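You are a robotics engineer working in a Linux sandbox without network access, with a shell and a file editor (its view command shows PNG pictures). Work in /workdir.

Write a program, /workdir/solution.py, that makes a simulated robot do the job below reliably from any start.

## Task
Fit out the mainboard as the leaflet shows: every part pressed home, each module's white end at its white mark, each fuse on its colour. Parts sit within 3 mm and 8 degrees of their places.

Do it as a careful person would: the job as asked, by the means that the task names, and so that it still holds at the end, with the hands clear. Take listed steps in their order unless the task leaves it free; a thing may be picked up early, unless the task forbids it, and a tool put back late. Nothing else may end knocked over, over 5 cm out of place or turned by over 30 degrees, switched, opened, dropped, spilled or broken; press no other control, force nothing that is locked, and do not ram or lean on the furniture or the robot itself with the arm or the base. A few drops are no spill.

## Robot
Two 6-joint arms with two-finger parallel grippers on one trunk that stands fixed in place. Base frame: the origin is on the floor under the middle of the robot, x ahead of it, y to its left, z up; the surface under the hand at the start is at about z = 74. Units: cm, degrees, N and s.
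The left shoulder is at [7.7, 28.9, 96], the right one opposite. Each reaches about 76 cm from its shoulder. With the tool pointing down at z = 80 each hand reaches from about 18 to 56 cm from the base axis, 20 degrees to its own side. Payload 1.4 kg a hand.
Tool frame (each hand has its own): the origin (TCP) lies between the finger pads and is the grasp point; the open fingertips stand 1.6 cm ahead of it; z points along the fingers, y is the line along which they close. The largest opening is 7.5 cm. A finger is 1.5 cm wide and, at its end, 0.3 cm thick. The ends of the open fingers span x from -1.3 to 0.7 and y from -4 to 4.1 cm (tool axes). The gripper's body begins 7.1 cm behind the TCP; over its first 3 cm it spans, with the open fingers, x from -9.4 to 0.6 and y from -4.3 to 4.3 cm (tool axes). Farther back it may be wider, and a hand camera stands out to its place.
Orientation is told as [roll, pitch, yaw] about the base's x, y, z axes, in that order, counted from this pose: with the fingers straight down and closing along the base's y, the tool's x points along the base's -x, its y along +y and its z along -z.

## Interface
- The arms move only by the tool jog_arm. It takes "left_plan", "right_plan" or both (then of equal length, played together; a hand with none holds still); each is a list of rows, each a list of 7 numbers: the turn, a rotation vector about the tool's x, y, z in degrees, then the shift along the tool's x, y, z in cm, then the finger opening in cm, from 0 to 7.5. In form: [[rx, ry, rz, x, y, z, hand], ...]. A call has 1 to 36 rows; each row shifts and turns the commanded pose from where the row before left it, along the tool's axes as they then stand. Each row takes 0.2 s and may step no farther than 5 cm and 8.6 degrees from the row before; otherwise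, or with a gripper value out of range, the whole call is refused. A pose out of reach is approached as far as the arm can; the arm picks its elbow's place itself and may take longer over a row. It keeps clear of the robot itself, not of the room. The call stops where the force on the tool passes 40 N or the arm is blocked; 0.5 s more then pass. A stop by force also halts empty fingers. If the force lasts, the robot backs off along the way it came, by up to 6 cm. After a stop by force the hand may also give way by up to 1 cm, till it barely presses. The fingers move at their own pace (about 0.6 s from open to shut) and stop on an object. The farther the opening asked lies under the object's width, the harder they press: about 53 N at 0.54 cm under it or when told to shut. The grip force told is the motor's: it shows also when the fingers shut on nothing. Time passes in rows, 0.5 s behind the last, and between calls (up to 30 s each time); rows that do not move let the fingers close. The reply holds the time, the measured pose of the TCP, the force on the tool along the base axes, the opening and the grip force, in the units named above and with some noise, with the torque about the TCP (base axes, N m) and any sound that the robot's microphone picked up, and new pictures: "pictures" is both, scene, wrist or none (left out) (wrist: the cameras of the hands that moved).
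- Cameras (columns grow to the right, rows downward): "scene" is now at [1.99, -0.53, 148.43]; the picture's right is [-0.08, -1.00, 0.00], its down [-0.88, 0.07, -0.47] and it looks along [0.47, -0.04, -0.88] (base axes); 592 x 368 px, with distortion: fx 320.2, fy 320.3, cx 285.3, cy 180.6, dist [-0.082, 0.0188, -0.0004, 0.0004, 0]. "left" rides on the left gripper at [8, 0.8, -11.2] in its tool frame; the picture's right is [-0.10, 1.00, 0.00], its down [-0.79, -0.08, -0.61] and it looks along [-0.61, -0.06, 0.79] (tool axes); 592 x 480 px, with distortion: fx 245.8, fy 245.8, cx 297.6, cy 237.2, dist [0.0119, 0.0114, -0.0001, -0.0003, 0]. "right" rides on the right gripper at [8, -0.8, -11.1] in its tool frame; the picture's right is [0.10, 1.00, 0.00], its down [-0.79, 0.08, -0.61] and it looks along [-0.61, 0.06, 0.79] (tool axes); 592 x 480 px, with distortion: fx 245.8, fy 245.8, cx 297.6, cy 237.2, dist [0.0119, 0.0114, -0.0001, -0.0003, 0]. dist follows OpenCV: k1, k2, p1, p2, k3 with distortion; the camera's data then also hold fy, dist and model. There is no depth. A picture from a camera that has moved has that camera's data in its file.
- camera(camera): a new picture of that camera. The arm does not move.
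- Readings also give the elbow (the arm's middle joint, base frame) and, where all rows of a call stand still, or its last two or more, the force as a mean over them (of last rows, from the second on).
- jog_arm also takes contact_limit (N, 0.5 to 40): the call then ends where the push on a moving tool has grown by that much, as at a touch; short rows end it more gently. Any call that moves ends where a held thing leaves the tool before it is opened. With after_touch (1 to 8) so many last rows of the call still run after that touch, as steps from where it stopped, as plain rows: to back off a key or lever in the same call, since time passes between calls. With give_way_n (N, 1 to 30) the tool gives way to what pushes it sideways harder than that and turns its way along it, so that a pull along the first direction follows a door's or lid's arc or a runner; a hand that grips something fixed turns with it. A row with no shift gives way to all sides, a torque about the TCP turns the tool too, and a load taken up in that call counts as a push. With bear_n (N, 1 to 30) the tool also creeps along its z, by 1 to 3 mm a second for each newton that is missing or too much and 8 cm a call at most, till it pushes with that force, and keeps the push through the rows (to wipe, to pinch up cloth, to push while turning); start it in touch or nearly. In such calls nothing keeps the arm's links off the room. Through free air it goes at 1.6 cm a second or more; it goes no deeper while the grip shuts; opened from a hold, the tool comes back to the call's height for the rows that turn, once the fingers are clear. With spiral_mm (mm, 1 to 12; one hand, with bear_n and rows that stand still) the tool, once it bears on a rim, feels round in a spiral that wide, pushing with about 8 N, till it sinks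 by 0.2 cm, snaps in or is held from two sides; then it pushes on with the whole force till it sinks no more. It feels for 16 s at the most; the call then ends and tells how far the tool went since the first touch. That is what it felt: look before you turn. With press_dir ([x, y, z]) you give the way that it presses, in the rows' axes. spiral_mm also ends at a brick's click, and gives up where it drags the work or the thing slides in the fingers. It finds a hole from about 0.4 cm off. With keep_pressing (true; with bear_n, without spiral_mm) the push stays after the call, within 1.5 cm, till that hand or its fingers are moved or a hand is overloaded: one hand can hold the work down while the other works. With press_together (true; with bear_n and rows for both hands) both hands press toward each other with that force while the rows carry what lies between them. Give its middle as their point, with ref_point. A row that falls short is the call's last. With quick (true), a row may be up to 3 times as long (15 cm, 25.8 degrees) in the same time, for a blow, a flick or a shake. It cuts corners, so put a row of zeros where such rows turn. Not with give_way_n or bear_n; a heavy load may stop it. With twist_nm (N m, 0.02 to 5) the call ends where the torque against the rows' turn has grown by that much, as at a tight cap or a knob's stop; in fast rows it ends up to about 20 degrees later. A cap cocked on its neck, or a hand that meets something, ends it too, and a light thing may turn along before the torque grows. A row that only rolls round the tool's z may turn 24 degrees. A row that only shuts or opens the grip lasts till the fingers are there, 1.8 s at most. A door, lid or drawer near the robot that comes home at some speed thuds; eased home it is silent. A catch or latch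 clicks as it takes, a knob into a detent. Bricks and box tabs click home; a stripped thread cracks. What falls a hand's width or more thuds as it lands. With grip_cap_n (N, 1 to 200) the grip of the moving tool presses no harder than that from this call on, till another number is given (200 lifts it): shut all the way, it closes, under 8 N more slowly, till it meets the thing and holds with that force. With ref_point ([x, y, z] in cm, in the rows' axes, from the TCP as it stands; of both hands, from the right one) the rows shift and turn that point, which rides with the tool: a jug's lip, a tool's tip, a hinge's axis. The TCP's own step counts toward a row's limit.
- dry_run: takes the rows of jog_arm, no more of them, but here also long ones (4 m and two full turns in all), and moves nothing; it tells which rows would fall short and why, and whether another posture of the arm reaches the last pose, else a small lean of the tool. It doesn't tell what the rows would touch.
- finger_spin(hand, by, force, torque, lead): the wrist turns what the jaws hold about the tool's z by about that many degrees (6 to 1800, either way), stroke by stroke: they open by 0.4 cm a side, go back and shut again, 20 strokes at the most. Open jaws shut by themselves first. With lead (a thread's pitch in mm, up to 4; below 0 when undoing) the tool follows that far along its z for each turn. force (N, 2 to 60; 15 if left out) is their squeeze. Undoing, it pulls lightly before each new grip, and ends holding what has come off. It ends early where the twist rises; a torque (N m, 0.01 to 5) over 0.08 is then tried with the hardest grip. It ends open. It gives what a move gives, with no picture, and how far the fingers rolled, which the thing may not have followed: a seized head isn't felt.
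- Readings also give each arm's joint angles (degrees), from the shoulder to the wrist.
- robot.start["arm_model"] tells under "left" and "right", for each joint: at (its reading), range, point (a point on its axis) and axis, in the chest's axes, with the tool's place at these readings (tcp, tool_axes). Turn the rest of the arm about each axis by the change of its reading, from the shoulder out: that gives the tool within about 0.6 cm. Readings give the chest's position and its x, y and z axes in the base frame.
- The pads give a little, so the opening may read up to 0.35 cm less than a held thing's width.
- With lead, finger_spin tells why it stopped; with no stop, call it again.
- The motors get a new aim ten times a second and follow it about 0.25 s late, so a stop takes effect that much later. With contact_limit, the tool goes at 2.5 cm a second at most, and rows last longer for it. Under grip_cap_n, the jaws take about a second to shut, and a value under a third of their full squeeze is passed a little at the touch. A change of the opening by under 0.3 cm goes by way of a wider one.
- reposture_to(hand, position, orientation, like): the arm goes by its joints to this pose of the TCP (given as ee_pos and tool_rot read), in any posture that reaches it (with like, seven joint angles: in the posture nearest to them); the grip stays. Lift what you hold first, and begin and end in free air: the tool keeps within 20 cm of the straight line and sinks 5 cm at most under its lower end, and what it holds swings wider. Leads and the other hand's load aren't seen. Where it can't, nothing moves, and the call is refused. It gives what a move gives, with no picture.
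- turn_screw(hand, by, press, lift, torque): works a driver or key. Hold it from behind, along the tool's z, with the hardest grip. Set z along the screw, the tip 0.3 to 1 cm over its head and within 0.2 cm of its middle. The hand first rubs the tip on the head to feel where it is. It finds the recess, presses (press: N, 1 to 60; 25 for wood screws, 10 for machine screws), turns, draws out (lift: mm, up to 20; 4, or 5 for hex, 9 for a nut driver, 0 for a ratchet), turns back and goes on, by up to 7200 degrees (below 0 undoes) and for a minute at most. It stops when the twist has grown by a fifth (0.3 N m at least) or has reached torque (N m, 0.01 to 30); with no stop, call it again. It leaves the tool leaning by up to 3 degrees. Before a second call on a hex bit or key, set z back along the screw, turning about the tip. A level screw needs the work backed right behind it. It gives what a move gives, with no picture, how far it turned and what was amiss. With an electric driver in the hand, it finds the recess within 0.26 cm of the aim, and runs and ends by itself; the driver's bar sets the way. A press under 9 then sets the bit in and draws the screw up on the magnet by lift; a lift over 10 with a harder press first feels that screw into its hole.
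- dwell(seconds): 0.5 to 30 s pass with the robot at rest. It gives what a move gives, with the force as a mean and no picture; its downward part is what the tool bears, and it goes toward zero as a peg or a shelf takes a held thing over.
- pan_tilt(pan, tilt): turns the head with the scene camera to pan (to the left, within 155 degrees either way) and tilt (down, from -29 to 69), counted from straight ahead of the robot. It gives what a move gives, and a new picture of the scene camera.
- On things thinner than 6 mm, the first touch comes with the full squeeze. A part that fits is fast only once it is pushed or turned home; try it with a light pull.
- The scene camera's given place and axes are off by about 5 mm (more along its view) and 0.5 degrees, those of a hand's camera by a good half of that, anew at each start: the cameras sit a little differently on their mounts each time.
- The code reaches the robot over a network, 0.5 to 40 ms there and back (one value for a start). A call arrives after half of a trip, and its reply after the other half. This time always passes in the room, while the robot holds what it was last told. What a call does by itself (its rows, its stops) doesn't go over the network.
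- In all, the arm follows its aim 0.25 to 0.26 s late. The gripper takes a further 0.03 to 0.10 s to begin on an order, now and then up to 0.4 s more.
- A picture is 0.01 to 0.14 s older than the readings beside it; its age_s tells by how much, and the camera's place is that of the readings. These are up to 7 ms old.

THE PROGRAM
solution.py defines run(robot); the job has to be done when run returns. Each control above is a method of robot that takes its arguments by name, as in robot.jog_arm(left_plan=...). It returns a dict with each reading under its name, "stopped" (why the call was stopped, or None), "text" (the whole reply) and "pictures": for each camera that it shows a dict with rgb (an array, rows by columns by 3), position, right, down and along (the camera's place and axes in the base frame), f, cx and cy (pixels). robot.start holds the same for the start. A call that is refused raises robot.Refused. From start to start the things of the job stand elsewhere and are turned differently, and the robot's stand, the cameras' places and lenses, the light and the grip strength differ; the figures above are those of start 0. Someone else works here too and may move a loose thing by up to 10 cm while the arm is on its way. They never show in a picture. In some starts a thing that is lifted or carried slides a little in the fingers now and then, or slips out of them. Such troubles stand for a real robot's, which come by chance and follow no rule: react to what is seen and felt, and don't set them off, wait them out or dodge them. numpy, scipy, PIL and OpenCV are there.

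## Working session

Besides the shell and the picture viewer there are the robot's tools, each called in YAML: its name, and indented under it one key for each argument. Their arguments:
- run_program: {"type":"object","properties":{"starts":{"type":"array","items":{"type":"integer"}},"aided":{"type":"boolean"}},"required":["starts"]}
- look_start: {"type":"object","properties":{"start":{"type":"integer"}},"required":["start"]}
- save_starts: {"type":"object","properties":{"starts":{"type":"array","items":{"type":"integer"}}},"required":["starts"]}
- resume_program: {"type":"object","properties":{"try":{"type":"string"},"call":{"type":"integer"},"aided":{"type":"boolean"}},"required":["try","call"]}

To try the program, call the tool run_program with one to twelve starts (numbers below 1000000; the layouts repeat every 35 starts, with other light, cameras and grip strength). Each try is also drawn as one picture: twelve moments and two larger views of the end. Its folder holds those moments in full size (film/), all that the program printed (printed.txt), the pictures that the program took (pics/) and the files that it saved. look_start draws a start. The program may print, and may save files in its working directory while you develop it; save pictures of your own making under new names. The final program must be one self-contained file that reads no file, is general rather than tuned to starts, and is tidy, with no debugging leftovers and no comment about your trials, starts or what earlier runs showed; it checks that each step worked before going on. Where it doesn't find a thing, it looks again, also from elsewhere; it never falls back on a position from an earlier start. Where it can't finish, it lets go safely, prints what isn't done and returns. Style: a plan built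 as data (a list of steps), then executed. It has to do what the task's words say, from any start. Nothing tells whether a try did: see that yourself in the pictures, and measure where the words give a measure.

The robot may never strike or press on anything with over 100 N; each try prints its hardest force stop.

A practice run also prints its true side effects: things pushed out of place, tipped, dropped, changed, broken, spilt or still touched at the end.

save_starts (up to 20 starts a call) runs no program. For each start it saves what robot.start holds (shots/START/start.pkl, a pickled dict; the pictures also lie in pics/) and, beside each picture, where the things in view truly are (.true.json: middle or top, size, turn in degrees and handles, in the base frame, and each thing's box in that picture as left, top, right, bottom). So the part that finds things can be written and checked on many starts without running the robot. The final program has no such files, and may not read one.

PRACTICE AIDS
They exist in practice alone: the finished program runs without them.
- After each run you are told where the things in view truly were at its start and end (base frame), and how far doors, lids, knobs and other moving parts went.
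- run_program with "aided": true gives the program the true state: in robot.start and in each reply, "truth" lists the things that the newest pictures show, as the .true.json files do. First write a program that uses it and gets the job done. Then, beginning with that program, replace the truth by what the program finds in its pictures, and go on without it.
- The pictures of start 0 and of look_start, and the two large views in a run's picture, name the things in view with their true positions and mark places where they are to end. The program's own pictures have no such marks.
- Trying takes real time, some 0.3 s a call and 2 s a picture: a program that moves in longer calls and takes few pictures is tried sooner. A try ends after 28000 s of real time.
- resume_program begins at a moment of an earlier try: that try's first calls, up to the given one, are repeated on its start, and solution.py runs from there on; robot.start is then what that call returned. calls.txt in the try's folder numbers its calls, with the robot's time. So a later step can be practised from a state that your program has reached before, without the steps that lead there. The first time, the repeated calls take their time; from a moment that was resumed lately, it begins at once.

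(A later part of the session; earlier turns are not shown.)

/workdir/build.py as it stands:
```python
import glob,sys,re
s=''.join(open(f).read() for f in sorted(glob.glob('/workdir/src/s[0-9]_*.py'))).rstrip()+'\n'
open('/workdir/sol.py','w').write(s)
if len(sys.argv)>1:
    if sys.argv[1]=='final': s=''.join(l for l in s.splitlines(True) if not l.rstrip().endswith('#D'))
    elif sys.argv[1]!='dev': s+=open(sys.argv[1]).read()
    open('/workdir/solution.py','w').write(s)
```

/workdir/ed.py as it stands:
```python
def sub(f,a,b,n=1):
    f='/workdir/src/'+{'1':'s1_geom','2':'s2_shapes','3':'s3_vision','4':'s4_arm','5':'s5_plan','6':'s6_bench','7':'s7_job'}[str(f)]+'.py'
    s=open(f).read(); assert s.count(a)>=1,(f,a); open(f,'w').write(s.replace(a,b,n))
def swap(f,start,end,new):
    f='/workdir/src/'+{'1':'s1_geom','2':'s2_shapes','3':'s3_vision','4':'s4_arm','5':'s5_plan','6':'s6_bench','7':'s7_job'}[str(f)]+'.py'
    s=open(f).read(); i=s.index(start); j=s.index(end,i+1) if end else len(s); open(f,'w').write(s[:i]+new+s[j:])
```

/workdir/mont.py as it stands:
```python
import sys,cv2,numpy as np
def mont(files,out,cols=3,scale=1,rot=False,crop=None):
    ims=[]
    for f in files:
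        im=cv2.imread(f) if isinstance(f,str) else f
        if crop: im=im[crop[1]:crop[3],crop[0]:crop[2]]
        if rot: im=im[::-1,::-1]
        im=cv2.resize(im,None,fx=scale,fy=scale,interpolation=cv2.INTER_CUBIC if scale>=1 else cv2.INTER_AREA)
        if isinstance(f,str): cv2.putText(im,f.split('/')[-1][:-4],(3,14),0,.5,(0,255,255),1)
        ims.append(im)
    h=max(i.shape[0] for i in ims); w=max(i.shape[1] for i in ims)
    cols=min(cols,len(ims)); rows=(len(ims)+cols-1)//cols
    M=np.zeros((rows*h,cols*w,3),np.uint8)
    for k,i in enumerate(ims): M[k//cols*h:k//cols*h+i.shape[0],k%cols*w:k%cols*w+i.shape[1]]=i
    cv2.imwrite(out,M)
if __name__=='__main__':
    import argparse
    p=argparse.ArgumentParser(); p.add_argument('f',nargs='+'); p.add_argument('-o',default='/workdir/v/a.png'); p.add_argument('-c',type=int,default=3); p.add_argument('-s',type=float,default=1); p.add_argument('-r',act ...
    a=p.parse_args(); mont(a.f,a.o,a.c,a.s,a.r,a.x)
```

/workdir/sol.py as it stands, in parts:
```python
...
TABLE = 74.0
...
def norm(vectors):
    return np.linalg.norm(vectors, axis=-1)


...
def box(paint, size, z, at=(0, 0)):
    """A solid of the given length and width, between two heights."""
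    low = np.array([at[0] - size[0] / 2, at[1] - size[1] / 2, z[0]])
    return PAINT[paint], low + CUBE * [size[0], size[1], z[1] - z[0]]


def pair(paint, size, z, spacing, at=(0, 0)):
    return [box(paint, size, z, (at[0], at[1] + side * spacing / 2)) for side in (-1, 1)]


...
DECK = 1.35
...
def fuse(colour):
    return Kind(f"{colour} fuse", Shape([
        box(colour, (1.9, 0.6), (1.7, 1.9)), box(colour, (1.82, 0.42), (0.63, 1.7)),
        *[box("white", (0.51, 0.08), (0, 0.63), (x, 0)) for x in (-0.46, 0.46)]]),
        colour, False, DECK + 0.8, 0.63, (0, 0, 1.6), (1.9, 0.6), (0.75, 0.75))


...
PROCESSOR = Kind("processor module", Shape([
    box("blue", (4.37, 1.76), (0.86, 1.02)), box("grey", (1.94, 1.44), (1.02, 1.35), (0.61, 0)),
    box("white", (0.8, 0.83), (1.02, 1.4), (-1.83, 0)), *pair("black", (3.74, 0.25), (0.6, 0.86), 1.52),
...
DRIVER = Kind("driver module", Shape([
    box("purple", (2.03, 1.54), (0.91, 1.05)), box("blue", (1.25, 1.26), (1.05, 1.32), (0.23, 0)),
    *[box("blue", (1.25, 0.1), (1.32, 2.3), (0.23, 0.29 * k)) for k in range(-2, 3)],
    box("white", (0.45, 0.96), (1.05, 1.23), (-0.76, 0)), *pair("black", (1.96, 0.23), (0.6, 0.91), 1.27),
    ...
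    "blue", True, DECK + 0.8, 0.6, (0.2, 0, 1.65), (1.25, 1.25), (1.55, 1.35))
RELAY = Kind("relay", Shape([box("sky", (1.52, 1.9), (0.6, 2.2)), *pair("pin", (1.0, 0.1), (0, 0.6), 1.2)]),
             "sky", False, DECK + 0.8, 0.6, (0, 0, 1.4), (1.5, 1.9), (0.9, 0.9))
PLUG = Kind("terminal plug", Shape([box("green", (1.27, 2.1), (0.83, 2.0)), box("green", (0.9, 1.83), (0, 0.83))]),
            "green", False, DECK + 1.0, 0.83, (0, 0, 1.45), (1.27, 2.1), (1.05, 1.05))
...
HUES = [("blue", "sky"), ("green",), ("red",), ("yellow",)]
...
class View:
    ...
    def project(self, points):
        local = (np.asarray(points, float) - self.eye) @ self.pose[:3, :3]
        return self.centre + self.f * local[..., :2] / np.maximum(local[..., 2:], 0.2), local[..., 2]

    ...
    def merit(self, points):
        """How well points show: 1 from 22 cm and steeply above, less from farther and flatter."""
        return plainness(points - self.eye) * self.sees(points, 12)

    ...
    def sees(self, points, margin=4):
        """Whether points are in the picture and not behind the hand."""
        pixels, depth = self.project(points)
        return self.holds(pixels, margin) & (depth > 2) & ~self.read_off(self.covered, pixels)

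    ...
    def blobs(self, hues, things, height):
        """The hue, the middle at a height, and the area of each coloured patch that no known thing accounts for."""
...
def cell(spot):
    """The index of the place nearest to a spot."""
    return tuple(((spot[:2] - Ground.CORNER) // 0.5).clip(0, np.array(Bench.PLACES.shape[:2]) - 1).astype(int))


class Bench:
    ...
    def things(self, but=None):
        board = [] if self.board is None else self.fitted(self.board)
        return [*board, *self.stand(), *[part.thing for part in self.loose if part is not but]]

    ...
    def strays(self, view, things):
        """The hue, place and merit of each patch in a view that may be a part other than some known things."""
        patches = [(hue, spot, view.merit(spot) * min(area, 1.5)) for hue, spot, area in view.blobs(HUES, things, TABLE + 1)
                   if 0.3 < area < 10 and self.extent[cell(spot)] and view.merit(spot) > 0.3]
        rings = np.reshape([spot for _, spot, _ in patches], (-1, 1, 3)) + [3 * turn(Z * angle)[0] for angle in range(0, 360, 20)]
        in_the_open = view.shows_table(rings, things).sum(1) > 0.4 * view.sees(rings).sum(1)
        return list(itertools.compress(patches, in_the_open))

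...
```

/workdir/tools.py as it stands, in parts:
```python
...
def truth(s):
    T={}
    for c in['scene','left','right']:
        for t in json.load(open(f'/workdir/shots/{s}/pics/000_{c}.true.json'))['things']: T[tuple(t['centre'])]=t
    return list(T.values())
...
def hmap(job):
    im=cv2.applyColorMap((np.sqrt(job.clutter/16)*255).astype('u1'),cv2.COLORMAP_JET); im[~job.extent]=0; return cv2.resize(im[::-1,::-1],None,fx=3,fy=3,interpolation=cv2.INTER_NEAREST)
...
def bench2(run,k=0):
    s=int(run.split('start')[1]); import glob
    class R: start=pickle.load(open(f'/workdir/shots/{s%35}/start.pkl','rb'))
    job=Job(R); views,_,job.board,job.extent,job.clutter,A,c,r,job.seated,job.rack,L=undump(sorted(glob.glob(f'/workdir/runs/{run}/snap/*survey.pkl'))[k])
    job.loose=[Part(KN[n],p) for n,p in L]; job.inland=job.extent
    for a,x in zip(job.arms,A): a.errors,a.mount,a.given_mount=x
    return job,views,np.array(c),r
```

```bash
cd /workdir && python3 - <<'E'
from ed import *
sub(2,'''        box(colour, (1.9, 0.6), (1.7, 1.9)), box(colour, (1.82, 0.42), (0.63, 1.7)),
        *[box("white", (0.51, 0.08), (0, 0.63), (x, 0)) for x in (-0.46, 0.46)]]),
        colour, False, DECK + 0.8, 0.63, (0, 0, 1.6), (1.9, 0.6), (0.75, 0.75))''','''        box(colour, (1.89, 0.57), (1.72, 1.92)), box(colour, (1.77, 0.45), (0.65, 1.72)),
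        *[box("white", (0.51, 0.08), (0, 0.65), (x, 0)) for x in (-0.46, 0.46)]]),
        colour, False, DECK + 0.8, 0.65, (0, 0, 1.6), (1.9, 0.6), (0.75, 0.75))''')
sub(2,'box("blue", (4.37, 1.76), (0.86, 1.02))','box("blue", (4.4, 1.78), (0.86, 1.02))')
sub(2,'''box("purple", (2.03, 1.54), (0.91, 1.05)), box("blue", (1.25, 1.26), (1.05, 1.32), (0.23, 0)),
    *[box("blue", (1.25, 0.1), (1.32, 2.3), (0.23, 0.29 * k)) for k in range(-2, 3)],''','''box("purple", (2.05, 1.55), (0.91, 1.05)), box("blue", (1.26, 1.27), (1.05, 1.32), (0.23, 0)),
    *[box("blue", (1.26, 0.1), (1.32, 2.31), (0.23, 0.293 * k)) for k in range(-2, 3)],''')
sub(2,'box("sky", (1.52, 1.9), (0.6, 2.2)), *pair("pin", (1.0, 0.1), (0, 0.6), 1.2)','box("sky", (1.49, 1.87), (0.64, 2.2)), *pair("pin", (1.0, 0.1), (0, 0.64), 1.2)')
sub(2,'"sky", False, DECK + 0.8, 0.6,','"sky", False, DECK + 0.8, 0.62,')
sub(2,'box("green", (1.27, 2.1), (0.83, 2.0))','box("green", (1.25, 2.08), (0.83, 2.0))')
E
python3 build.py && time python3 z8.py
```

```text
screen module 6 est/look/held/gauge mean [-0.02  0.04 -0.03 -0.12] sd [0.13 0.12 0.14 0.11]
driver module 30 est/look/held/gauge mean [-0.14 -0.02 -0.08 -0.09] sd [0.07 0.08 0.06 0.09]
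relay 10 est/look/held/gauge mean [ 0.27  0.07 -0.   -0.24] sd [0.12 0.11 0.21 0.2 ]
red fuse 4 est/look/held/gauge mean [ 0.02 -0.06  0.12  0.29] sd [0.09 0.19 0.19 0.41]
blue fuse 4 est/look/held/gauge mean [-0.05 -0.04 -0.13  0.3 ] sd [0.09 0.1  0.13 0.41]
yellow fuse 2 est/look/held/gauge mean [-0.23 -0.17  0.01 -0.15] sd [0.05 0.13 0.18 0.08]
terminal plug 10 est/look/held/gauge mean [0.1  0.01 0.05 0.13] sd [0.1  0.09 0.18 0.15]
processor module 3 est/look/held/gauge mean [-0.13 -0.02 -0.08 -0.11] sd [0.1  0.11 0.05 0.02]
real	0m13.172s
user	0m13.012s
sys	0m0.172s
```

```bash
cd /workdir && awk -F'[][]' '$2>=290 && $2<=440' runs/031_start17/out.txt | grep -v '  board\|  held' | cut -c1-220
```

```text
[290] look [0.83 0.83] [ 0.07 -0.06 -0.07  0.04  0.02  0.46] tips over foot 3.17 F 0.40 off [ 0.08  0.16  1.82 -0.03 -0.25 -0.23]
[292] look [0.81 0.81] [-0.06 -0.01 -0.03 -0.13 -0.22 -0.03] tips over foot 1.42 F 1.30 off [ 0.03 -0.03  0.07  0.19  0.23 -0.2 ]
[297] gauge off [ 0.31  0.51  3.23  0.58 -0.35  0.77] F 0.40 ('driver module', [49.6, -7.0, 79.9], -89.0, 0)
[299] gauge off [-0.07 -0.    0.52  0.17  0.14 -0.5 ] F 4.40 ('driver module', [49.2, -7.5, 77.2], -90.0, 1)
[301] gauge off [-0.1  -0.    0.07  0.07  0.15 -0.47] F 22.50 ('driver module', [49.2, -7.5, 76.7], -90.0, 1)
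[301] PUSHED driver module try 0 sink 0.45 z 0.07 near 0.01
[308] seated? driver module [0.65 0.66 0.63] [-0.02  0.    0.04 -0.59 -1.4  -0.32] ('driver module', [49.2, -7.5, 76.7], -90.0, 0)
[308] ===== relay 1 right axis 0 tilt -11.61 [ 30.82 -21.25  74.63] 0.99 (0.8, 0) cost 1.77 stop None
[310] hover 0.99 [ 0.08  0.24 -0.08  0.69  0.38  0.72] [(0.99, [0.0, 0.0, 15.0]), (0.99, [0.0, 0.0, -166.0]), (0.98, [0.0, -0.0, 14.0])]
[312] look [0.97 0.99] [-0.05  0.11 -0.11 -0.24  0.58 -0.46] tips over foot 3.06 F -0.60 off [ 0.38 -0.15  2.15  0.31 -0.97  0.38]
[315] look [0.99 0.99] [-0.03  0.03  0.   -0.3  -0.9  -0.49] tips over foot 0.77 F 0.10 off [-0.07 -0.07 -0.13  0.23  1.09  0.57]
[320] gauge off [ 0.47  0.13  3.15  0.84 -0.34 -0.22] F -1.00 ('blue relay', [46.2, -0.1, 80.0], 90.0, 1)
[322] gauge off [ 0.08  0.03  0.42 -0.15 -0.39 -0.06] F 5.80 ('blue relay', [45.8, -0.2, 77.3], 90.0, 1)
[324] gauge off [ 0.08  0.04  0.39 -0.16 -0.47 -0.11] F 24.40 ('blue relay', [45.8, -0.2, 77.3], 90.0, 1)
[324] PUSHED relay try 0 sink 0.02 z 0.39 near 0.12
[326] gauge off [ 0.13  0.35  0.41  0.08 -0.64 -0.12] F 5.60 ('blue relay', [45.9, 0.1, 77.3], 90.0, 1)
[328] gauge off [ 0.14  0.35  0.39 -0.16 -0.73  0.13] F 24.90 ('blue relay', [45.9, 0.1, 77.3], 90.0, 1)
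[328] PUSHED relay try 1 sink 0.02 z 0.39 near 0.35
[330] gauge off [-0.06  0.25  0.2  -0.35 -0.14  0.1 ] F 5.90 ('blue relay', [45.7, 0.0, 77.1], 90.0, 1)
[332] gauge off [-0.06  0.24 -0.18 -0.33 -0.29  0.23] F 22.90 ('blue relay', [45.7, 0.0, 76.7], 90.0, 1)
[332] PUSHED relay try 2 sink 0.39 z -0.18 near 0.05
[339] seated? relay [0.79 0.79 0.79] [-0.08 -0.01  0.07 -0.   -0.08  1.29] ('blue relay', [45.7, 0.0, 76.7], 90.0, 2)
[339] scan 12 cover [0.26 0.66 1.   1.  ]
[364] racks [0.85 0.8  0.23 0.94 0.33 0.06 0.01 0.46 0.18 0.03 0.09 0.79] [[30.4, 1.3], [30.5, 0.2], [30.7, 1.1]]
[364] seed [ 50.94 -30.42] 72 3 ('relay', array([ 50.4 , -29.26,  74.9 ]), np.float64(0.44))
[364] seed [49.75 31.43] 0 1 []
[364] seed [ 43.84 -29.04] 0 3 []
[364] seed [42.68 37.75] 72 2 ('relay', array([43.12, 38.04, 75.11]), np.float64(0.4))
[364] seed [47.22 -5.38] 0 1 []
[364] seed [42.83 31.78] 0 2 []
[364] seed [ 49.41 -31.6 ] 72 3 ('relay', array([ 49.8 , -32.88,  74.91]), np.float64(0.45))
[364] seed [49.84 32.  ] 0 1 []
[364] seed [42.96 31.99] 0 2 []
[364] seed [31.36 46.76] 0 1 []
[364] seed [54.78 -1.18] 0 1 []
[364] seed [49.77 10.49] 648 0 ('relay', array([48.72, 10.01, 76.11]), 0.6)
[364] seed [42.8  37.94] 72 2 ('relay', array([42.63, 38.02, 75.11]), np.float64(0.41))
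[364] seed [ 49.57 -33.28] 72 3 ('relay', array([ 49.75, -32.7 ,  74.93]), np.float64(0.51))
[364] seed [53.82 45.27] 0 1 []
[364] seed [ 50.83 -29.88] 72 3 ('relay', array([ 50.04, -29.39,  75.14]), np.float64(0.43))
[364] seed [41.48  7.22] 0 3 []
[364] seed [ 42.74 -41.09] 0 3 []
[364] seed [49.82  6.01] 648 0 None
[364] seed [49.92 -6.02] 648 2 ('relay', array([49.2 , -6.87, 76.71]), np.float64(0.51))
[364] seed [49.99 -1.95] 648 1 ('relay', array([49.21, -3.14, 77.65]), np.float64(0.42))
[364] seed [49.92  2.31] 648 1 ('relay', array([48.9 ,  1.78, 77.66]), np.float64(0.39))
[364] seed [54.39 45.33] 0 1 []
[364] seed [45.73  0.45] 648 1 ('relay', array([45.39,  0.97, 79.26]), np.float64(0.34))
[364] seed [ 36.06 -32.74] 0 3 []
[364] seed [ 36.41 -32.38] 0 2 []
[364] seed [41.59  2.3 ] 0 1 []
[369] seated? relay [0.13 0.13] [-0.07  0.14  0.38 -1.04  0.43 -0.55] ('blue relay', [45.7, 0.0, 76.7], 90.0, 2)
[372] seated? relay [0.13 0.13] [-0.07  0.16  0.42 -1.07  1.28 -0.81] ('blue relay', [45.7, 0.0, 76.7], 90.0, 2)
[372] !!!!! relay 2 the relay is not in its socket
[372] scan 5 cover [0.94 1.   1.   1.  ]
[382] racks [0.9  0.85 0.41] [[30.6, 1.0], [30.8, 1.1], [30.7, 0.9]]
[382] seed [36.48 -2.58] 72 3 ('terminal plug', array([36.54, -2.8 , 75.02]), np.float64(0.83))
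[382] seed [35.51  8.77] 60 3 ('red fuse', array([35.02,  8.63, 73.92]), np.float64(0.94))
[382] seed [46.59  3.46] 504 2 ('red fuse', array([47.45,  4.3 , 75.62]), np.float64(0.52))
[382] seed [46.4  -6.14] 504 3 ('red fuse', array([46.64, -6.34, 76.56]), np.float64(0.48))
[382] seed [50.73  7.48] 504 2 ('red fuse', array([51.53,  6.71, 75.68]), np.float64(0.43))
[382] seed [53.17  3.11] 504 3 ('red fuse', array([52.8 ,  3.69, 75.59]), np.float64(0.46))
[382] seed [48.    7.54] 504 2 ('red fuse', array([48.18,  6.79, 75.44]), np.float64(0.41))
[382] seed [46.09  0.96] 1152 2 ('blue fuse', array([45.1 ,  2.21, 77.63]), np.float64(0.62))
[382] seed [53.58  3.27] 504 3 ('red fuse', array([53.05,  3.22, 76.01]), np.float64(0.41))
[382] seed [53.81  0.08] 504 3 ('red fuse', array([52.96, -0.41, 75.77]), np.float64(0.5))
[382] seed [51.23  2.65] 504 3 ('red fuse', array([50.14,  3.77, 76.61]), np.float64(0.37))
[382] seed [46.47  6.08] 504 2 ('red fuse', array([48.42,  7.11, 76.6 ]), np.float64(0.48))
[382] seed [53.2  -1.14] 504 3 ('red fuse', array([53.16, -0.41, 75.97]), np.float64(0.49))
[382] seed [44.83  1.21] 504 2 ('red fuse', array([42.81,  4.79, 80.99]), np.float64(0.44))
[382] seed [41.73  1.69] 504 3 ('red fuse', array([41.23,  2.39, 76.81]), np.float64(0.41))
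[382] seed [41.75  1.86] 504 3 ('red fuse', array([41.2 ,  2.87, 76.68]), np.float64(0.45))
[382] seed [45.09  1.02] 1152 3 ('blue fuse', array([45.16,  1.84, 78.93]), np.float64(0.32))
[382] seed [47.11  2.84] 504 2 ('red fuse', array([49.43,  3.57, 76.4 ]), np.float64(0.37))
[382] seed [49.72 -4.69] 504 3 ('red fuse', array([47.81, -5.51, 75.22]), np.float64(0.47))
[382] seed [49.16 -5.28] 504 3 ('red fuse', array([47.94, -5.58, 75.14]), np.float64(0.43))
[382] scan 11 cover [0.09 0.51 1.   1.  ]
[405] racks [0.31 0.85 0.   0.91 0.19 0.24 0.15 0.32 0.3  0.04] [[30.7, 1.5], [30.5, 0.9]]
[405] seed [49.81 32.02] 0 3 []
[405] seed [42.92 32.24] 0 3 []
[405] seed [ 50.85 -31.62] 72 2 ('relay', array([ 51.56, -33.33,  74.89]), np.float64(0.46))
[405] seed [42.94 37.5 ] 72 3 ('relay', array([42.96, 37.85, 75.  ]), np.float64(0.35))
[405] seed [43.01 37.72] 72 3 ('relay', array([43.01, 37.75, 75.05]), np.float64(0.36))
[405] seed [43.13 31.72] 0 3 []
[405] seed [41.33 -7.65] 0 2 []
[405] seed [ 50.63 -31.83] 72 2 ('relay', array([ 49.99, -30.13,  75.  ]), np.float64(0.49))
[405] seed [53.22 11.11] 0 2 []
[405] seed [50.14 32.  ] 0 3 []
[405] seed [49.33 11.55] 0 3 []
[405] seed [54.86  7.73] 0 1 []
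[405] seed [46.8  -8.14] 0 2 []
[405] seed [54.09 -0.08] 0 1 []
[405] seed [48.75  7.62] 0 2 []
[405] seed [52.97 -3.75] 0 1 []
[405] seed [55.38 45.53] 0 1 []
[405] seed [44.19 43.06] 0 2 []
[405] seed [54.08 45.69] 0 2 []
[405] seed [40.88 -3.14] 0 2 []
[405] seed [45.98 -6.38] 0 2 []
[405] seed [53.22  2.94] 0 1 []
[405] seed [48.7 -7.8] 0 2 []
[405] seed [ 36.15 -32.47] 0 2 []
[405] seed [45.43  0.77] 648 1 ('relay', array([43.79,  0.04, 80.04]), np.float64(0.41))
[405] seed [54.54  3.92] 0 1 []
[405] seed [ 36.01 -32.73] 0 2 []
[405] seed [48.67 -5.33] 0 0 []
[405] scan 12 cover [0.24 0.57 1.   1.  ]
[430] racks [0.91 0.84 0.2  0.91 0.27 0.1  0.03 0.08 0.08 0.52 0.  ] [[30.6, 0.6], [30.5, 0.5], [30.6, 1.2]]
[430] seed [42.74 31.87] 0 1 []
[430] seed [43.15 37.7 ] 72 1 ('relay', array([42.96, 37.63, 75.19]), np.float64(0.4))
[430] seed [49.95 32.03] 0 3 []
[430] seed [47.14 43.44] 0 1 []
[430] seed [ 50.79 -31.06] 72 3 ('relay', array([ 51.77, -29.58,  74.77]), np.float64(0.48))
[430] seed [42.99 31.98] 0 1 []
[430] seed [ 50.88 -32.19] 72 3 ('relay', array([ 51.5 , -33.39,  74.83]), np.float64(0.42))
[430] seed [ 41.83 -34.16] 0 3 []
[430] seed [42.87 37.93] 72 2 ('relay', array([42.56, 37.47, 75.11]), np.float64(0.43))
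[430] seed [49.78 31.65] 0 3 []
[430] seed [31.55 46.47] 0 1 []
[430] seed [ 42.85 -29.68] 0 3 []
[430] seed [53.02 -0.55] 0 1 []
[430] seed [54.24  3.7 ] 0 2 []
[430] seed [ 40.   -39.54] 0 3 []
[430] seed [28.46 15.58] 0 1 []
[430] seed [30.77 45.98] 0 1 []
[430] seed [54.57 -4.7 ] 0 1 []
[430] seed [ 50.23 -29.47] 72 3 ('relay', array([ 50.02, -29.61,  74.86]), np.float64(0.4))
[430] seed [54.52  7.97] 0 1 []
[430] seed [45.88  0.48] 648 1 ('relay', array([44.32, -0.19, 78.42]), np.float64(0.58))
[430] seed [48.72 11.55] 0 1 []
[430] seed [45.93  1.09] 648 1 ('relay', array([44.2 , -0.28, 78.61]), np.float64(0.57))
[430] seed [53.21 11.03] 0 2 []
[430] seed [42.43 12.08] 0 1 []
[430] seed [ 36.23 -32.41] 0 3 []
[430] seed [55.05 -4.55] 0 1 []
[430] seed [53.3   6.94] 0 1 []
[430] seed [ 36.18 -32.59] 0 3 []
[430] seed [52.98 11.59] 0 2 []
[430] seed [54.88 -8.1 ] 0 2 []
[430] seed [52.68 -5.08] 0 1 []
[430] seed [45.24 -0.29] 0 1 []
[435] seated? relay [0.14 0.14] [-0.06  0.15  0.42 -3.    1.33 -1.14] ('blue relay', [45.7, 0.0, 76.7], 90.0, 2)
[438] seated? relay [0.14 0.14] [-0.07  0.18  0.47 -2.88  2.12 -1.52] ('blue relay', [45.7, 0.0, 76.7], 90.0, 2)
[438] !!!!! relay 2 the relay is not in its socket
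[438] scan 5 cover [0.9  0.96 1.   1.  ]
```

```bash
cd /workdir && awk -F'[][]' '$2<=70' runs/031_start17/out.txt | grep 'seed\|scan\|calibrated\|racks' | grep -v '\[\]$\|None$' | sed 's/np.float64//;s/array//' | cut -c1-140; python3 - <<'E'
from tools import *
for t in truth(17): print(t['name'],t['centre'],t.get('yaw'),t.get('tilt'))
E
ls runs/031_start17 | head -20; awk -F'[][]' '$2>=438 && $2<=700' runs/031_start17/out.txt | grep -v '  board\|  held' | grep -v 'seed.*\(\[\]\|None\|0\.[0-5][0-9]*))\)$' | sed 's/np.float64//;s/array//' | cut -c1-200
```

```text
[32] calibrated [47.75  1.38 73.81] [0.   0.   1.24] [-0.46  0.49 -0.11  1.68  1.86 -2.42  0.74] [ 1.43  0.1  -0.08 -0.89  0.53 -4.06  0.54]
[32] scan 8 cover [0.45 0.89 1.   1.  ]
[49] racks [0.58 0.94 0.84 0.9  0.82 0.94 0.91 0.73 0.95 0.25 0.13 0.07 0.82] [[30.7, 1.2], [30.5, 1.0], [30.7, 1.2]]
[49] seed [36.46 -2.76] 12 3 ('terminal plug', ([36.49, -2.78, 74.83]), (0.83))
[49] seed [35.41  8.67] 60 3 ('red fuse', ([35.03,  8.6 , 73.98]), (0.89))
[49] seed [41.57 18.33] 144 3 ('driver module', ([41.44, 18.14, 75.1 ]), (0.71))
[49] seed [44.94 13.02] 12 3 ('terminal plug', ([44.72, 13.13, 74.87]), (0.82))
[49] seed [33.55 22.35] 144 3 ('driver module', ([33.6, 22.3, 75.1]), (0.76))
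[49] seed [ 27.97 -11.5 ] 144 3 ('blue fuse', ([ 27.31, -11.28,  73.84]), (0.98))
[49] seed [46.15 17.37] 144 3 ('driver module', ([45.87, 17.1 , 74.76]), (0.82))
[49] seed [ 30.96 -21.12] 144 3 ('relay', ([ 30.82, -21.25,  74.63]), (0.99))
[49] seed [ 58.38 -17.98] 12 3 ('terminal plug', ([ 58.59, -18.08,  74.68]), (0.88))
[49] seed [ 48.84 -21.97] 12 3 ('terminal plug', ([ 48.75, -21.92,  74.95]), (0.8))
[49] seed [38.77 23.52] 144 3 ('driver module', ([38.85, 23.23, 75.01]), (0.79))
[49] seed [ 38.28 -18.49] 12 3 ('terminal plug', ([ 38.49, -18.4 ,  74.86]), (0.87))
[49] seed [42.76 31.98] 12 3 ('terminal plug', ([42.61, 31.66, 75.15]), (0.48))
[49] seed [33.06 13.22] 144 3 ('driver module', ([33.  , 13.  , 75.06]), (0.81))
[49] seed [ 42.76 -28.27] 60 1 ('yellow fuse', ([ 43.98, -28.87,  74.13]), (0.45))
[49] seed [28.33 13.3 ] 60 3 ('yellow fuse', ([28.43, 13.59, 74.66]), (0.88))
[49] seed [50.   31.86] 60 2 ('yellow fuse', ([50.38, 31.94, 74.63]), (0.28))
[49] seed [ 50.7  -31.72] 144 0 ('processor module', ([ 50.09, -30.91,  74.65]), 0.44)
[49] seed [51.36 25.57] 144 3 ('processor module', ([51.47, 25.39, 74.44]), (0.89))
[49] seed [ 50.93 -29.22] 144 1 ('processor module', ([ 51.46, -29.61,  74.9 ]), (0.44))
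[49] seed [42.97 32.01] 12 3 ('terminal plug', ([42.53, 31.71, 75.16]), (0.48))
[49] seed [49.2  31.57] 60 3 ('yellow fuse', ([49.79, 31.53, 74.2 ]), (0.4))
[49] seed [53.9  18.25] 144 3 ('screen module', ([55.01, 18.27, 74.56]), (0.81))
processor module [52.1, 24.2, 74.7] 127.0 0
screen module [55.7, 17.2, 74.7] -106.0 0
driver module [33.6, 12.3, 75.1] -34.0 0
driver module [34.4, 21.5, 75.1] 117.0 0
driver module [46.4, 16.1, 75.1] -8.0 0
driver module [39.5, 22.4, 75.1] 77.0 0
driver module [42.1, 17.2, 75.1] 35.0 0
blue relay [30.7, -21.4, 75.1] 102.0 0
blue relay [61.7, -6.4, 75.1] 5.0 0
red fuse [35.5, 7.9, 74.2] -31.0 87
blue fuse [27.4, -11.5, 74.2] -23.0 87
yellow fuse [29.1, 13.0, 74.2] -171.0 87
terminal plug [45.3, 12.2, 75.0] -176.0 0
terminal plug [36.8, -3.4, 75.0] 79.0 0
terminal plug [38.3, -18.8, 75.0] 33.0 0
terminal plug [58.3, -18.9, 75.0] 95.0 0
calls.txt
film
film.png
log.txt
out.txt
pics
printed.txt
snap
solution.py
[438] seated? relay [0.14 0.14] [-0.07  0.18  0.47 -2.88  2.12 -1.52] ('blue relay', [45.7, 0.0, 76.7], 90.0, 2)
[438] !!!!! relay 2 the relay is not in its socket
[438] scan 5 cover [0.9  0.96 1.   1.  ]
[448] racks [0.97 0.97 0.95] [[30.8, 1.0], [30.7, 1.1], [30.6, 0.9]]
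[448] seed [35.3   8.23] 60 3 ('red fuse', ([35.03,  8.5 , 74.07]), (0.94))
[448] seed [36.77 -2.66] 72 3 ('terminal plug', ([36.51, -2.79, 74.99]), (0.83))
[448] seed [46.27 -2.19] 504 3 ('red fuse', ([43.85, -2.88, 75.35]), (0.6))
[448] seed [45.47  0.96] 1152 3 ('relay', ([44.98,  1.16, 77.35]), (0.88))
[448] ===== relay 2 right axis 0 tilt 5.04 [44.98  1.16 77.35] 0.88 (0.8, 0) cost 10.50 stop [ 34.96 -10.09]
[451] hover 0.44 [ -0.81  -1.32  -0.66  26.82 -50.02  78.15] [(0.44, [101.0, 21.0, 121.0])]
[451] !!!!! relay 2 the relay is no longer where it was
[451] scan 6 cover [0.85 0.96 1.   1.  ]
[464] racks [0.02] []
[464] seed [36.59 -2.79] 72 3 ('terminal plug', ([36.49, -2.81, 74.78]), (0.86))
[464] seed [48.88 10.67] 504 2 ('red fuse', ([51.66, 11.37, 74.65]), (0.64))
[464] scan 11 cover [0.21 0.53 1.   1.  ]
[487] racks [0.92 0.71 0.17 0.28 0.05 0.63 0.23 0.03 0.21 0.13] [[30.3, 0.8], [30.7, 1.6], [30.8, 0.7]]
[487] seed [49.71 -5.3 ] 648 0 ('relay', ([49.39, -6.24, 76.31]), 0.7)
[487] seed [49.6  -0.83] 648 0 ('relay', ([49.32, -2.3 , 76.37]), 0.64)
[487] scan 4 cover [0.94 1.   1.   1.  ]
[495] racks [] []
[495] seed [53.63 -8.45] 504 3 ('red fuse', ([53.52, -8.73, 74.67]), (0.69))
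[500] seated? relay [0.12 0.13] [-0.14 -0.05  0.33  0.35  0.14  0.46] ('blue relay', [45.7, 0.0, 76.7], 90.0, 2)
[503] seated? relay [0.12 0.12] [-0.02  0.05  0.15  0.5   1.09  0.39] ('blue relay', [45.7, 0.0, 76.7], 90.0, 2)
[503] !!!!! relay 2 the relay is not in its socket
[503] scan 5 cover [0.86 0.97 1.   1.  ]
[514] racks [0.45 0.93 0.94 0.03 0.85] [[30.8, 0.9], [30.6, 0.9], [30.8, 0.8]]
[514] seed [35.33  8.05] 60 3 ('red fuse', ([35.03,  8.48, 74.06]), (0.89))
[514] seed [36.81 -2.86] 72 3 ('terminal plug', ([36.52, -2.86, 74.81]), (0.88))
[514] seed [45.15  0.45] 1152 3 ('relay', ([45.73,  0.59, 76.71]), (0.9))
[514] ===== relay 2 left axis 0 tilt -12.93 [45.73  0.59 76.71] 0.90 (0.8, 0) cost 10.41 stop [29.25 23.15]
[516] hover 0.94 [ -1.3    1.26  -0.66 -19.38   2.56  86.67] [(0.94, [88.0, -5.0, 8.0]), (0.94, [-129.0, -3.0, -125.0]), (0.94, [-54.0, -85.0, -85.0]), (0.93, [0.0, -89.0, 2.0])]
[516] ===== relay 2 right axis 0 tilt -46.38 [45.53  0.81 76.33] 0.90 (0.8, 0) cost 9.01 stop [ 32.75 -22.75]
[519] hover 0.87 [ -0.43  -0.76  -1.07 -90.46   1.67   2.22] [(0.88, [6.0, -122.0, -118.0]), (0.87, [-2.0, 4.0, 9.0]), (0.86, [53.0, 76.0, 53.0]), (0.86, [70.0, 14.0, 10.0])]
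[519] ===== relay 2 left axis 0 tilt -13.48 [45.15  1.19 76.33] 0.90 (0.8, 0) cost 3.23 stop None
[522] hover 0.96 [  1.56  -0.96   1.01 -10.68 -92.57  19.29] [(0.96, [-20.0, -88.0, 24.0]), (0.95, [90.0, 1.0, 3.0]), (0.95, [105.0, 0.0, 2.0]), (0.95, [3.0, -109.0, -143.0])]
[522] scan 4 cover [1. 1. 1. 1.]
[530] racks [] []
[533] seated? relay [0.09 0.11] [-0.09  0.03  0.21  1.71 -0.48  0.11] ('blue relay', [45.7, 0.0, 76.7], 90.0, 2)
[536] seated? relay [0.1 0.1] [-0.02 -0.06  0.1   0.19 -0.12 -0.1 ] ('blue relay', [45.7, 0.0, 76.7], 90.0, 2)
[536] !!!!! relay 2 the relay is not in its socket
[536] scan 6 cover [0.73 0.94 1.   1.  ]
[548] racks [0.65 0.74 0.85 0.86 0.03 0.95] [[30.6, 1.1], [30.6, 1.2], [30.8, 1.0]]
[548] seed [35.   8.4] 60 3 ('red fuse', ([35.04,  8.51, 74.04]), (0.92))
[548] seed [36.71 -2.84] 72 3 ('terminal plug', ([36.57, -2.84, 74.83]), (0.85))
[548] seed [42.24  3.39] 504 3 ('red fuse', ([40.9 ,  3.  , 75.45]), (0.62))
[548] seed [42.55  5.51] 504 3 ('red fuse', ([40.09,  5.99, 76.65]), (0.7))
[548] scan 12 cover [0.2  0.58 1.   1.  ]
[573] racks [0.89 0.26 0.78 0.1  0.22 0.06] [[30.6, 1.4], [30.7, 0.6]]
[573] seed [45.66  0.37] 648 2 ('relay', ([45.14,  1.53, 77.65]), (0.62))
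[573] scan 12 cover [0.29 0.63 1.   1.  ]
[598] racks [0.91 0.92 0.21 0.27 0.25 0.05 0.28 0.19 0.41 0.01] [[30.5, 1.1], [30.6, 0.7], [30.8, 2.7]]
[598] seed [46.09  0.81] 648 3 ('relay', ([45.61,  0.94, 76.81]), (0.81))
[598] ===== relay 2 left axis 0 tilt -4.51 [45.61  0.94 76.81] 0.81 (0.8, 0) cost 9.30 stop [29.25 23.15]
[600]   still moving [-0.03  0.16 -0.06  0.21 -0.04  0.05]
[601] hover 0.96 [  -0.37    2.38   -0.07   16.16   -1.88 -178.19] [(0.96, [93.0, 0.0, 3.0]), (0.94, [5.0, -126.0, -128.0]), (0.93, [-3.0, 178.0, 1.0]), (0.93, [75.0, -66.0, -71.0])]
[601] ===== relay 2 left axis 0 tilt -9.00 [45.29  1.13 76.78] 0.81 (0.8, 0) cost 8.46 stop [28.54 25.09]
[603] hover 0.94 [ 0.12  0.18 -0.06 -2.86  0.7  -0.48] [(0.94, [-1.0, 126.0, -126.0]), (0.92, [26.0, -2.0, 0.0]), (0.92, [3.0, 41.0, -175.0]), (0.92, [71.0, -69.0, -68.0])]
[605]   still moving [-0.03  0.14 -0.05  0.16  0.   -0.03]
[606] look [0.89 0.89] [-0.08 -0.05 -0.06 -0.45  0.26  0.48] tips over foot 2.58 F 0.90 off [ 0.03 -0.01  2.32  0.94  0.19 -0.4 ]
[608] look [0.85 0.85] [-0.06 -0.13 -0.13 -0.53  0.2   0.24] tips over foot 0.20 F 1.20 off [ 0.07  0.26 -0.06  0.55 -0.19 -0.43]
[611]   halt [-0.02  0.18  2.56 -0.31 -0.04 -0.09]
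[611] !!!!! relay 2 the left hand fell short
[614] set down 8.40 [ 0.26  0.   -0.01 -0.19  0.01  0.05]
[617] scan 5 cover [0.72 0.92 1.   1.  ]
[627] racks [] []
[627] seed [35.75 16.44] 132 3 ('relay', ([35.71, 16.34, 74.69]), (0.97))
[627] seed [28.23 13.61] 60 3 ('yellow fuse', ([28.62, 13.66, 74.33]), (0.83))
[627] seed [35.08  8.73] 60 3 ('red fuse', ([35.14,  8.63, 73.98]), (0.95))
[627] seed [44.93 13.17] 648 3 ('terminal plug', ([44.86, 13.21, 74.75]), (0.76))
[627] seed [41.48 11.58] 504 3 ('red fuse', ([42.58, 11.75, 75.5 ]), (0.6))
[627] ===== relay 2 left axis 1 tilt -5.37 [35.71 16.34 74.69] 0.97 (0.8, 0) cost 1.15 stop None
[629] hover 0.99 [-1.04  0.64  0.86 57.44 68.04 -1.24] [(0.99, [103.0, -38.0, 104.0]), (0.99, [169.0, -63.0, 0.0]), (0.99, [-30.0, -87.0, -32.0]), (0.99, [-33.0, -86.0, -32.0])]
[629] ===== relay 2 left axis 1 tilt -0.32 [35.5  16.27 74.46] 0.97 (0.8, 0) cost 6.62 stop [28.91 25.46]
[631] hover 0.97 [  0.81  -0.72  -0.93 -58.69 -67.84   0.54] [(0.97, [0.0, 0.0, 139.0]), (0.97, [104.0, -39.0, 105.0]), (0.96, [-33.0, -86.0, -32.0]), (0.95, [168.0, -63.0, -1.0])]
[631] ===== relay 2 left axis 1 tilt -6.03 [35.49 16.27 74.63] 0.97 (0.8, 0) cost 1.16 stop None
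[633] hover 0.99 [ 0.26  0.05 -0.12 -0.32 -0.33  0.69] [(0.99, [105.0, -38.0, 106.0]), (0.99, [-1.0, 0.0, 140.0]), (0.99, [-29.0, -87.0, -31.0]), (0.98, [169.0, -62.0, -0.0])]
[635] look [1.   0.99] [-0.01 -0.15 -0.14  0.09 -0.69  0.32] tips over foot 3.24 F 0.60 off [ 0.14  0.15  2.34 -0.36  0.04 -0.54]
[637] look [0.99 0.98] [-0.05 -0.08  0.06 -0.8  -0.02 -0.38] tips over foot 0.83 F 0.20 off [-0.01  0.15 -0.08  0.63  0.48  0.53]
[642] gauge off [ 0.43 -0.04  3.18 -0.3  -0.38 -0.17] F 1.00 ('blue relay', [42.5, 0.0, 80.3], -90.0, 1)
[644] gauge off [-0.15 -0.01  0.19  0.25 -0.36  0.2 ] F 5.70 ('blue relay', [42.0, 0.0, 77.3], -90.0, 1)
[646] gauge off [-0.15  0.    0.16  0.25 -0.5   0.25] F 23.80 ('blue relay', [42.0, 0.0, 77.3], -90.0, 1)
[646] PUSHED relay try 0 sink 0.02 z 0.16 near 0.01
[648] gauge off [-0.1   0.09  0.18  0.29 -0.06  0.16] F 4.70 ('blue relay', [42.0, 0.1, 77.3], -90.0, 2)
[650] gauge off [-0.11  0.09  0.16  0.28 -0.17  0.18] F 23.30 ('blue relay', [42.0, 0.1, 77.3], -90.0, 2)
[650] PUSHED relay try 1 sink 0.02 z 0.16 near 0.08
[652] gauge off [-0.08  0.03  0.19  0.06 -0.44 -0.1 ] F 4.00 ('blue relay', [42.0, 0.0, 77.3], -90.0, 1)
[654] gauge off [-0.09  0.04  0.16  0.14 -0.47  0.05] F 22.20 ('blue relay', [42.0, 0.1, 77.3], -90.0, 1)
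[654] PUSHED relay try 2 sink 0.02 z 0.16 near 0.03
[656] gauge off [-0.11  0.03  0.18  0.13 -0.17  0.08] F 4.90 ('blue relay', [42.0, 0.0, 77.3], -90.0, 2)
[658] gauge off [-0.12  0.04  0.16  0.12 -0.31  0.13] F 22.30 ('blue relay', [42.0, 0.1, 77.3], -90.0, 2)
[658] PUSHED relay try 3 sink 0.02 z 0.16 near 0.03
[660] gauge off [-0.2   0.05  0.18  0.09  0.05 -0.16] F 4.80 ('blue relay', [41.9, 0.1, 77.3], -90.0, 2)
[662] gauge off [-0.21  0.06  0.16  0.12 -0.01 -0.11] F 22.60 ('blue relay', [41.9, 0.1, 77.3], -90.0, 2)
[662] PUSHED relay try 4 sink 0.02 z 0.16 near 0.05
[664] gauge off [-0.15 -0.04  0.18 -0.13  0.12  0.06] F 4.60 ('blue relay', [42.0, 0.0, 77.3], -90.0, 2)
[666] gauge off [-0.16 -0.03  0.16 -0.07  0.03  0.1 ] F 22.60 ('blue relay', [42.0, 0.0, 77.3], -90.0, 2)
[666] PUSHED relay try 5 sink 0.02 z 0.16 near 0.04
[668] gauge off [-0.16  0.    0.18 -0.01  0.19 -0.33] F 5.00 ('blue relay', [42.0, 0.0, 77.3], -90.0, 2)
[670] gauge off [-0.17  0.02  0.16  0.06  0.03  0.  ] F 21.40 ('blue relay', [42.0, 0.0, 77.3], -90.0, 2)
[670] PUSHED relay try 6 sink 0.02 z 0.16 near 0.01
[672] gauge off [-0.19  0.04  0.18 -0.05  0.14 -0.15] F 5.40 ('blue relay', [41.9, 0.1, 77.3], -90.0, 2)
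[674] gauge off [-0.2   0.06  0.16  0.14  0.04  0.04] F 22.50 ('blue relay', [41.9, 0.1, 77.3], -90.0, 2)
[674] PUSHED relay try 7 sink 0.02 z 0.16 near 0.04
[676] gauge off [-0.08  0.03  0.18 -0.07 -0.19  0.19] F 5.00 ('blue relay', [42.0, 0.1, 77.3], -90.0, 2)
[678] gauge off [-0.08  0.05  0.16  0.04 -0.15  0.2 ] F 22.40 ('blue relay', [42.0, 0.1, 77.3], -90.0, 2)
[678] PUSHED relay try 8 sink 0.02 z 0.16 near 0.04
[680] gauge off [-0.12  0.09  0.18  0.26  0.13 -0.18] F 4.50 ('blue relay', [42.0, 0.1, 77.3], -90.0, 2)
[682] gauge off [-0.12  0.09  0.16  0.11 -0.14 -0.01] F 22.80 ('blue relay', [42.0, 0.1, 77.3], -90.0, 2)
[682] PUSHED relay try 9 sink 0.02 z 0.16 near 0.08
[684] gauge off [-0.16  0.08  0.18  0.22  0.16 -0.03] F 3.00 ('blue relay', [42.0, 0.1, 77.3], -90.0, 2)
[686] gauge off [-0.17  0.08  0.16  0.27  0.1   0.13] F 22.60 ('blue relay', [42.0, 0.1, 77.3], -90.0, 2)
[686] PUSHED relay try 10 sink 0.02 z 0.16 near 0.07
[688] gauge off [-0.09  0.06  0.18  0.11 -0.   -0.06] F 3.90 ('blue relay', [42.0, 0.1, 77.3], -90.0, 2)
[690] gauge off [-0.1   0.08  0.16  0.15 -0.07  0.06] F 19.70 ('blue relay', [42.0, 0.1, 77.3], -90.0, 2)
[690] PUSHED relay try 11 sink 0.02 z 0.16 near 0.07
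[690] !!!!! relay 2 the relay does not enter its socket
[691]   missed [-0.56  0.49 -1.03  1.16  0.8   0.42]
[693] set down 4.20 [-0.28  0.14 -0.71  0.43  0.46  0.15]
```

View /workdir/shots/17/pics/000_scene.png

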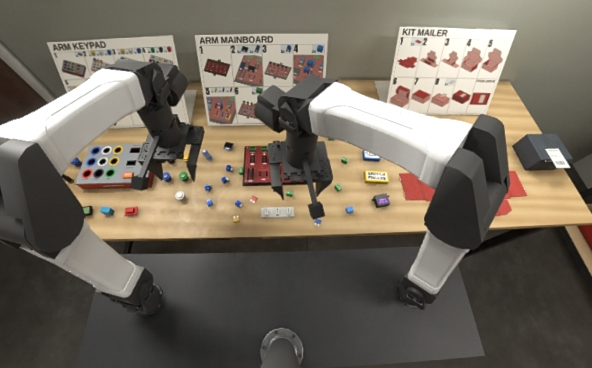

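```bash
cd /workdir && cat > a1.py <<'E'
from tools import *
job,views,c,r=bench2('031_start17',0)
p=np.array([62.0,-5.6,75.0])
print('extent',job.extent[cell(p)],'clutter',job.clutter[cell(p)])
ims=[]
for v in views:
    if v.sees(p):
        b=[(h,s.round(1),round(a,1),round(float(v.merit(s)),2)) for h,s,a in v.blobs(HUES,job.things(),TABLE+1) if norm(s-p)<3]
        st=[s.round(1) for h,s,m in job.strays(v,job.things()) if norm(s-p)<3]
        print(round(float(v.merit(p)),2),b,st)
        u=v.project(p)[0].astype(int); im=np.clip(v.rgb,0,255).astype('u1')[:,:,::-1]
        im=cv2.getRectSubPix(im,(120,120),tuple(map(float,u))); ims.append(cv2.resize(im[::-1,::-1],(240,240),interpolation=cv2.INTER_CUBIC))
h=hmap(job); ims.append(cv2.resize(h,(480,348)))
mont(ims[:-1],'v/a.png',6); cv2.imwrite('v/b.png',h)
E
python3 a1.py | cut -c1-200; for s in 0 3 11; do python3 - $s <<'E'
import re,sys
L=open(f'runs/031_start{sys.argv[1]}/out.txt').read().split('\n'); o=''; on=False
for l in L:
    if '=====' in l:
        m=re.search(r'\[(\d+)\] ===== (.*) (left|right) axis (\d) tilt (\S+)',l); on='fuse' in m[2]; k=0
        if on: o+=f'\n[{m[1]}] {m[2]} {m[3][0].upper()}{"xy"[int(m[4])]}{float(m[5]):.0f}: '
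    m=re.search(r'gauge off \[(.*?)\] F (\S+) \(.*\], (\S+), (\d+)\)',l)
    if m and on:
        v=[float(x) for x in m.group(1).split()]; k+=1
        if k<8: o+='(%d %d %d r%d t%s)'%(*[round(100*x) for x in v[:3]],round(v[3]),m[4])
    if 'PUSHED' in l and on and k<8: o+='P '
    if 'seated?' in l and on: o+='S'
print('\n'.join(x for x in o.split('\n') if '(' in x))
E
done
```

```text
extent False clutter 3.4
0.08 [(('blue', 'sky'), array([61.7, -5. , 75. ]), np.float64(4.5), 0.09)] []
0.37 [(('blue', 'sky'), array([61.9, -5.2, 75. ]), np.float64(4.3), 0.37)] []
0.01 [(('blue', 'sky'), array([62.5, -5.7, 75. ]), np.float64(4.4), 0.01)] []
0.0 [(('blue', 'sky'), array([61.6, -4.7, 75. ]), np.float64(4.5), 0.0)] []
0.0 [(('blue', 'sky'), array([61.9, -5.5, 75. ]), np.float64(4.2), 0.0)] []
0.18 [(('blue', 'sky'), array([62.1, -5.1, 75. ]), np.float64(4.1), 0.17)] []
0.13 [(('blue', 'sky'), array([62.1, -5.5, 75. ]), np.float64(4.0), 0.13)] []
0.31 [(('blue', 'sky'), array([61.4, -5.9, 75. ]), np.float64(1.5), 0.34)] []
0.0 [(('blue', 'sky'), array([61.9, -5. , 75. ]), np.float64(3.8), 0.0)] []
0.14 [(('blue', 'sky'), array([62.2, -5.1, 75. ]), np.float64(4.1), 0.14)] []
0.08 [(('blue', 'sky'), array([62. , -5.3, 75. ]), np.float64(3.8), 0.08)] []
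0.02 [(('blue', 'sky'), array([61.9, -5.6, 75. ]), np.float64(1.8), 0.02)] []
0.56 [(('blue', 'sky'), array([61.8, -5.1, 75. ]), np.float64(4.1), 0.57)] []
0.36 [(('blue', 'sky'), array([61.7, -5.2, 75. ]), np.float64(4.3), 0.36)] []
0.16 [(('blue', 'sky'), array([61.9, -4.9, 75. ]), np.float64(4.3), 0.18)] []
[371] red fuse Rx-43: (37 40 317 r0 t3)(1 -23 79 r1 t1)(-9 0 79 r7 t1)P (-46 -58 -4 r-1 t9)(32 6 78 r1 t7)(14 4 77 r0 t8)(3 2 70 r0 t8)P 
[444] red fuse Rx-44: (19 31 321 r0 t3)(11 -16 79 r2 t2)(-13 14 16 r3 t1)P (-20 -44 15 r0 t3)(16 13 76 r3 t3)(-37 -58 -8 r-2 t7)(39 22 74 r2 t4)
[506] red fuse Rx-43: (29 3 337 r-1 t4)(-2 0 49 r2 t1)(-11 -1 9 r1 t1)P SS
[572] blue fuse Rx-44: (34 12 279 r-1 t4)(8 -1 63 r1 t4)(6 2 56 r3 t4)P (-41 -73 -26 r-1 t6)(20 -3 59 r1 t4)(15 -11 60 r0 t4)(-4 -69 -35 r0 t6)P 
[656] blue fuse Rx-43: (26 22 307 r0 t5)(14 0 51 r1 t4)(6 0 18 r0 t4)P SS
[713] yellow fuse Rx-43: (23 -11 295 r-2 t4)(-8 -8 54 r1 t4)(-15 -7 17 r0 t3)P S
[368] red fuse Rx-43: (37 69 348 r7 t3)(-33 -65 -23 r-1 t9)(6 -27 -7 r0 t9)(38 25 48 r1 t8)(-5 25 40 r1 t7)(-10 21 36 r1 t6)(-11 -7 54 r0 t6)
[426] red fuse Rx-44: (13 35 325 r0 t3)(27 -1 52 r1 t2)(18 7 56 r4 t3)(-31 -62 -23 r-3 t10)(28 11 54 r-1 t7)(-4 23 42 r1 t5)(-3 -1 52 r0 t7)SS
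[480] blue fuse Rx-44: (4 22 315 r0 t3)(6 6 41 r1 t2)(-2 7 -3 r0 t2)P SS
[529] yellow fuse Rx-43: (35 63 367 r0 t3)(-1 -2 64 r1 t2)(-9 -2 28 r1 t2)P S
[714] red fuse Lx37: (1 -16 289 r0 t2)(30 -4 63 r-1 t2)(3 2 53 r0 t2)(-4 1 2 r0 t2)P S
[759] blue fuse Rx-43: (12 20 311 r0 t5)(8 6 73 r1 t4)(-16 22 18 r6 t4)P (-32 -66 -7 r-1 t9)(12 -28 18 r0 t8)(17 -26 18 r0 t8)(25 23 70 r1 t8)
[832] blue fuse Rx-44: (-11 13 272 r0 t2)(21 -6 70 r1 t2)(-1 0 57 r0 t1)(-8 21 10 r4 t2)P (-35 -71 -7 r-2 t7)(3 -49 -14 r-1 t7)(20 -28 9 r0 t6)
[892] blue fuse Rx-44: (-9 10 272 r0 t2)(2 -4 45 r1 t1)(-7 18 2 r3 t0)P (-31 -62 -13 r-1 t5)(-19 -62 -14 r0 t4)(40 8 63 r1 t3)(26 15 64 r4 t3)S
[946] yellow fuse Ry-1: (2 19 324 r0 t3)(-7 3 64 r0 t3)(-6 2 61 r0 t2)P (23 -6 59 r0 t2)(23 -6 57 r0 t2)P (-1 -3 60 r0 t2)(-1 -3 59 r0 t1)P 
```

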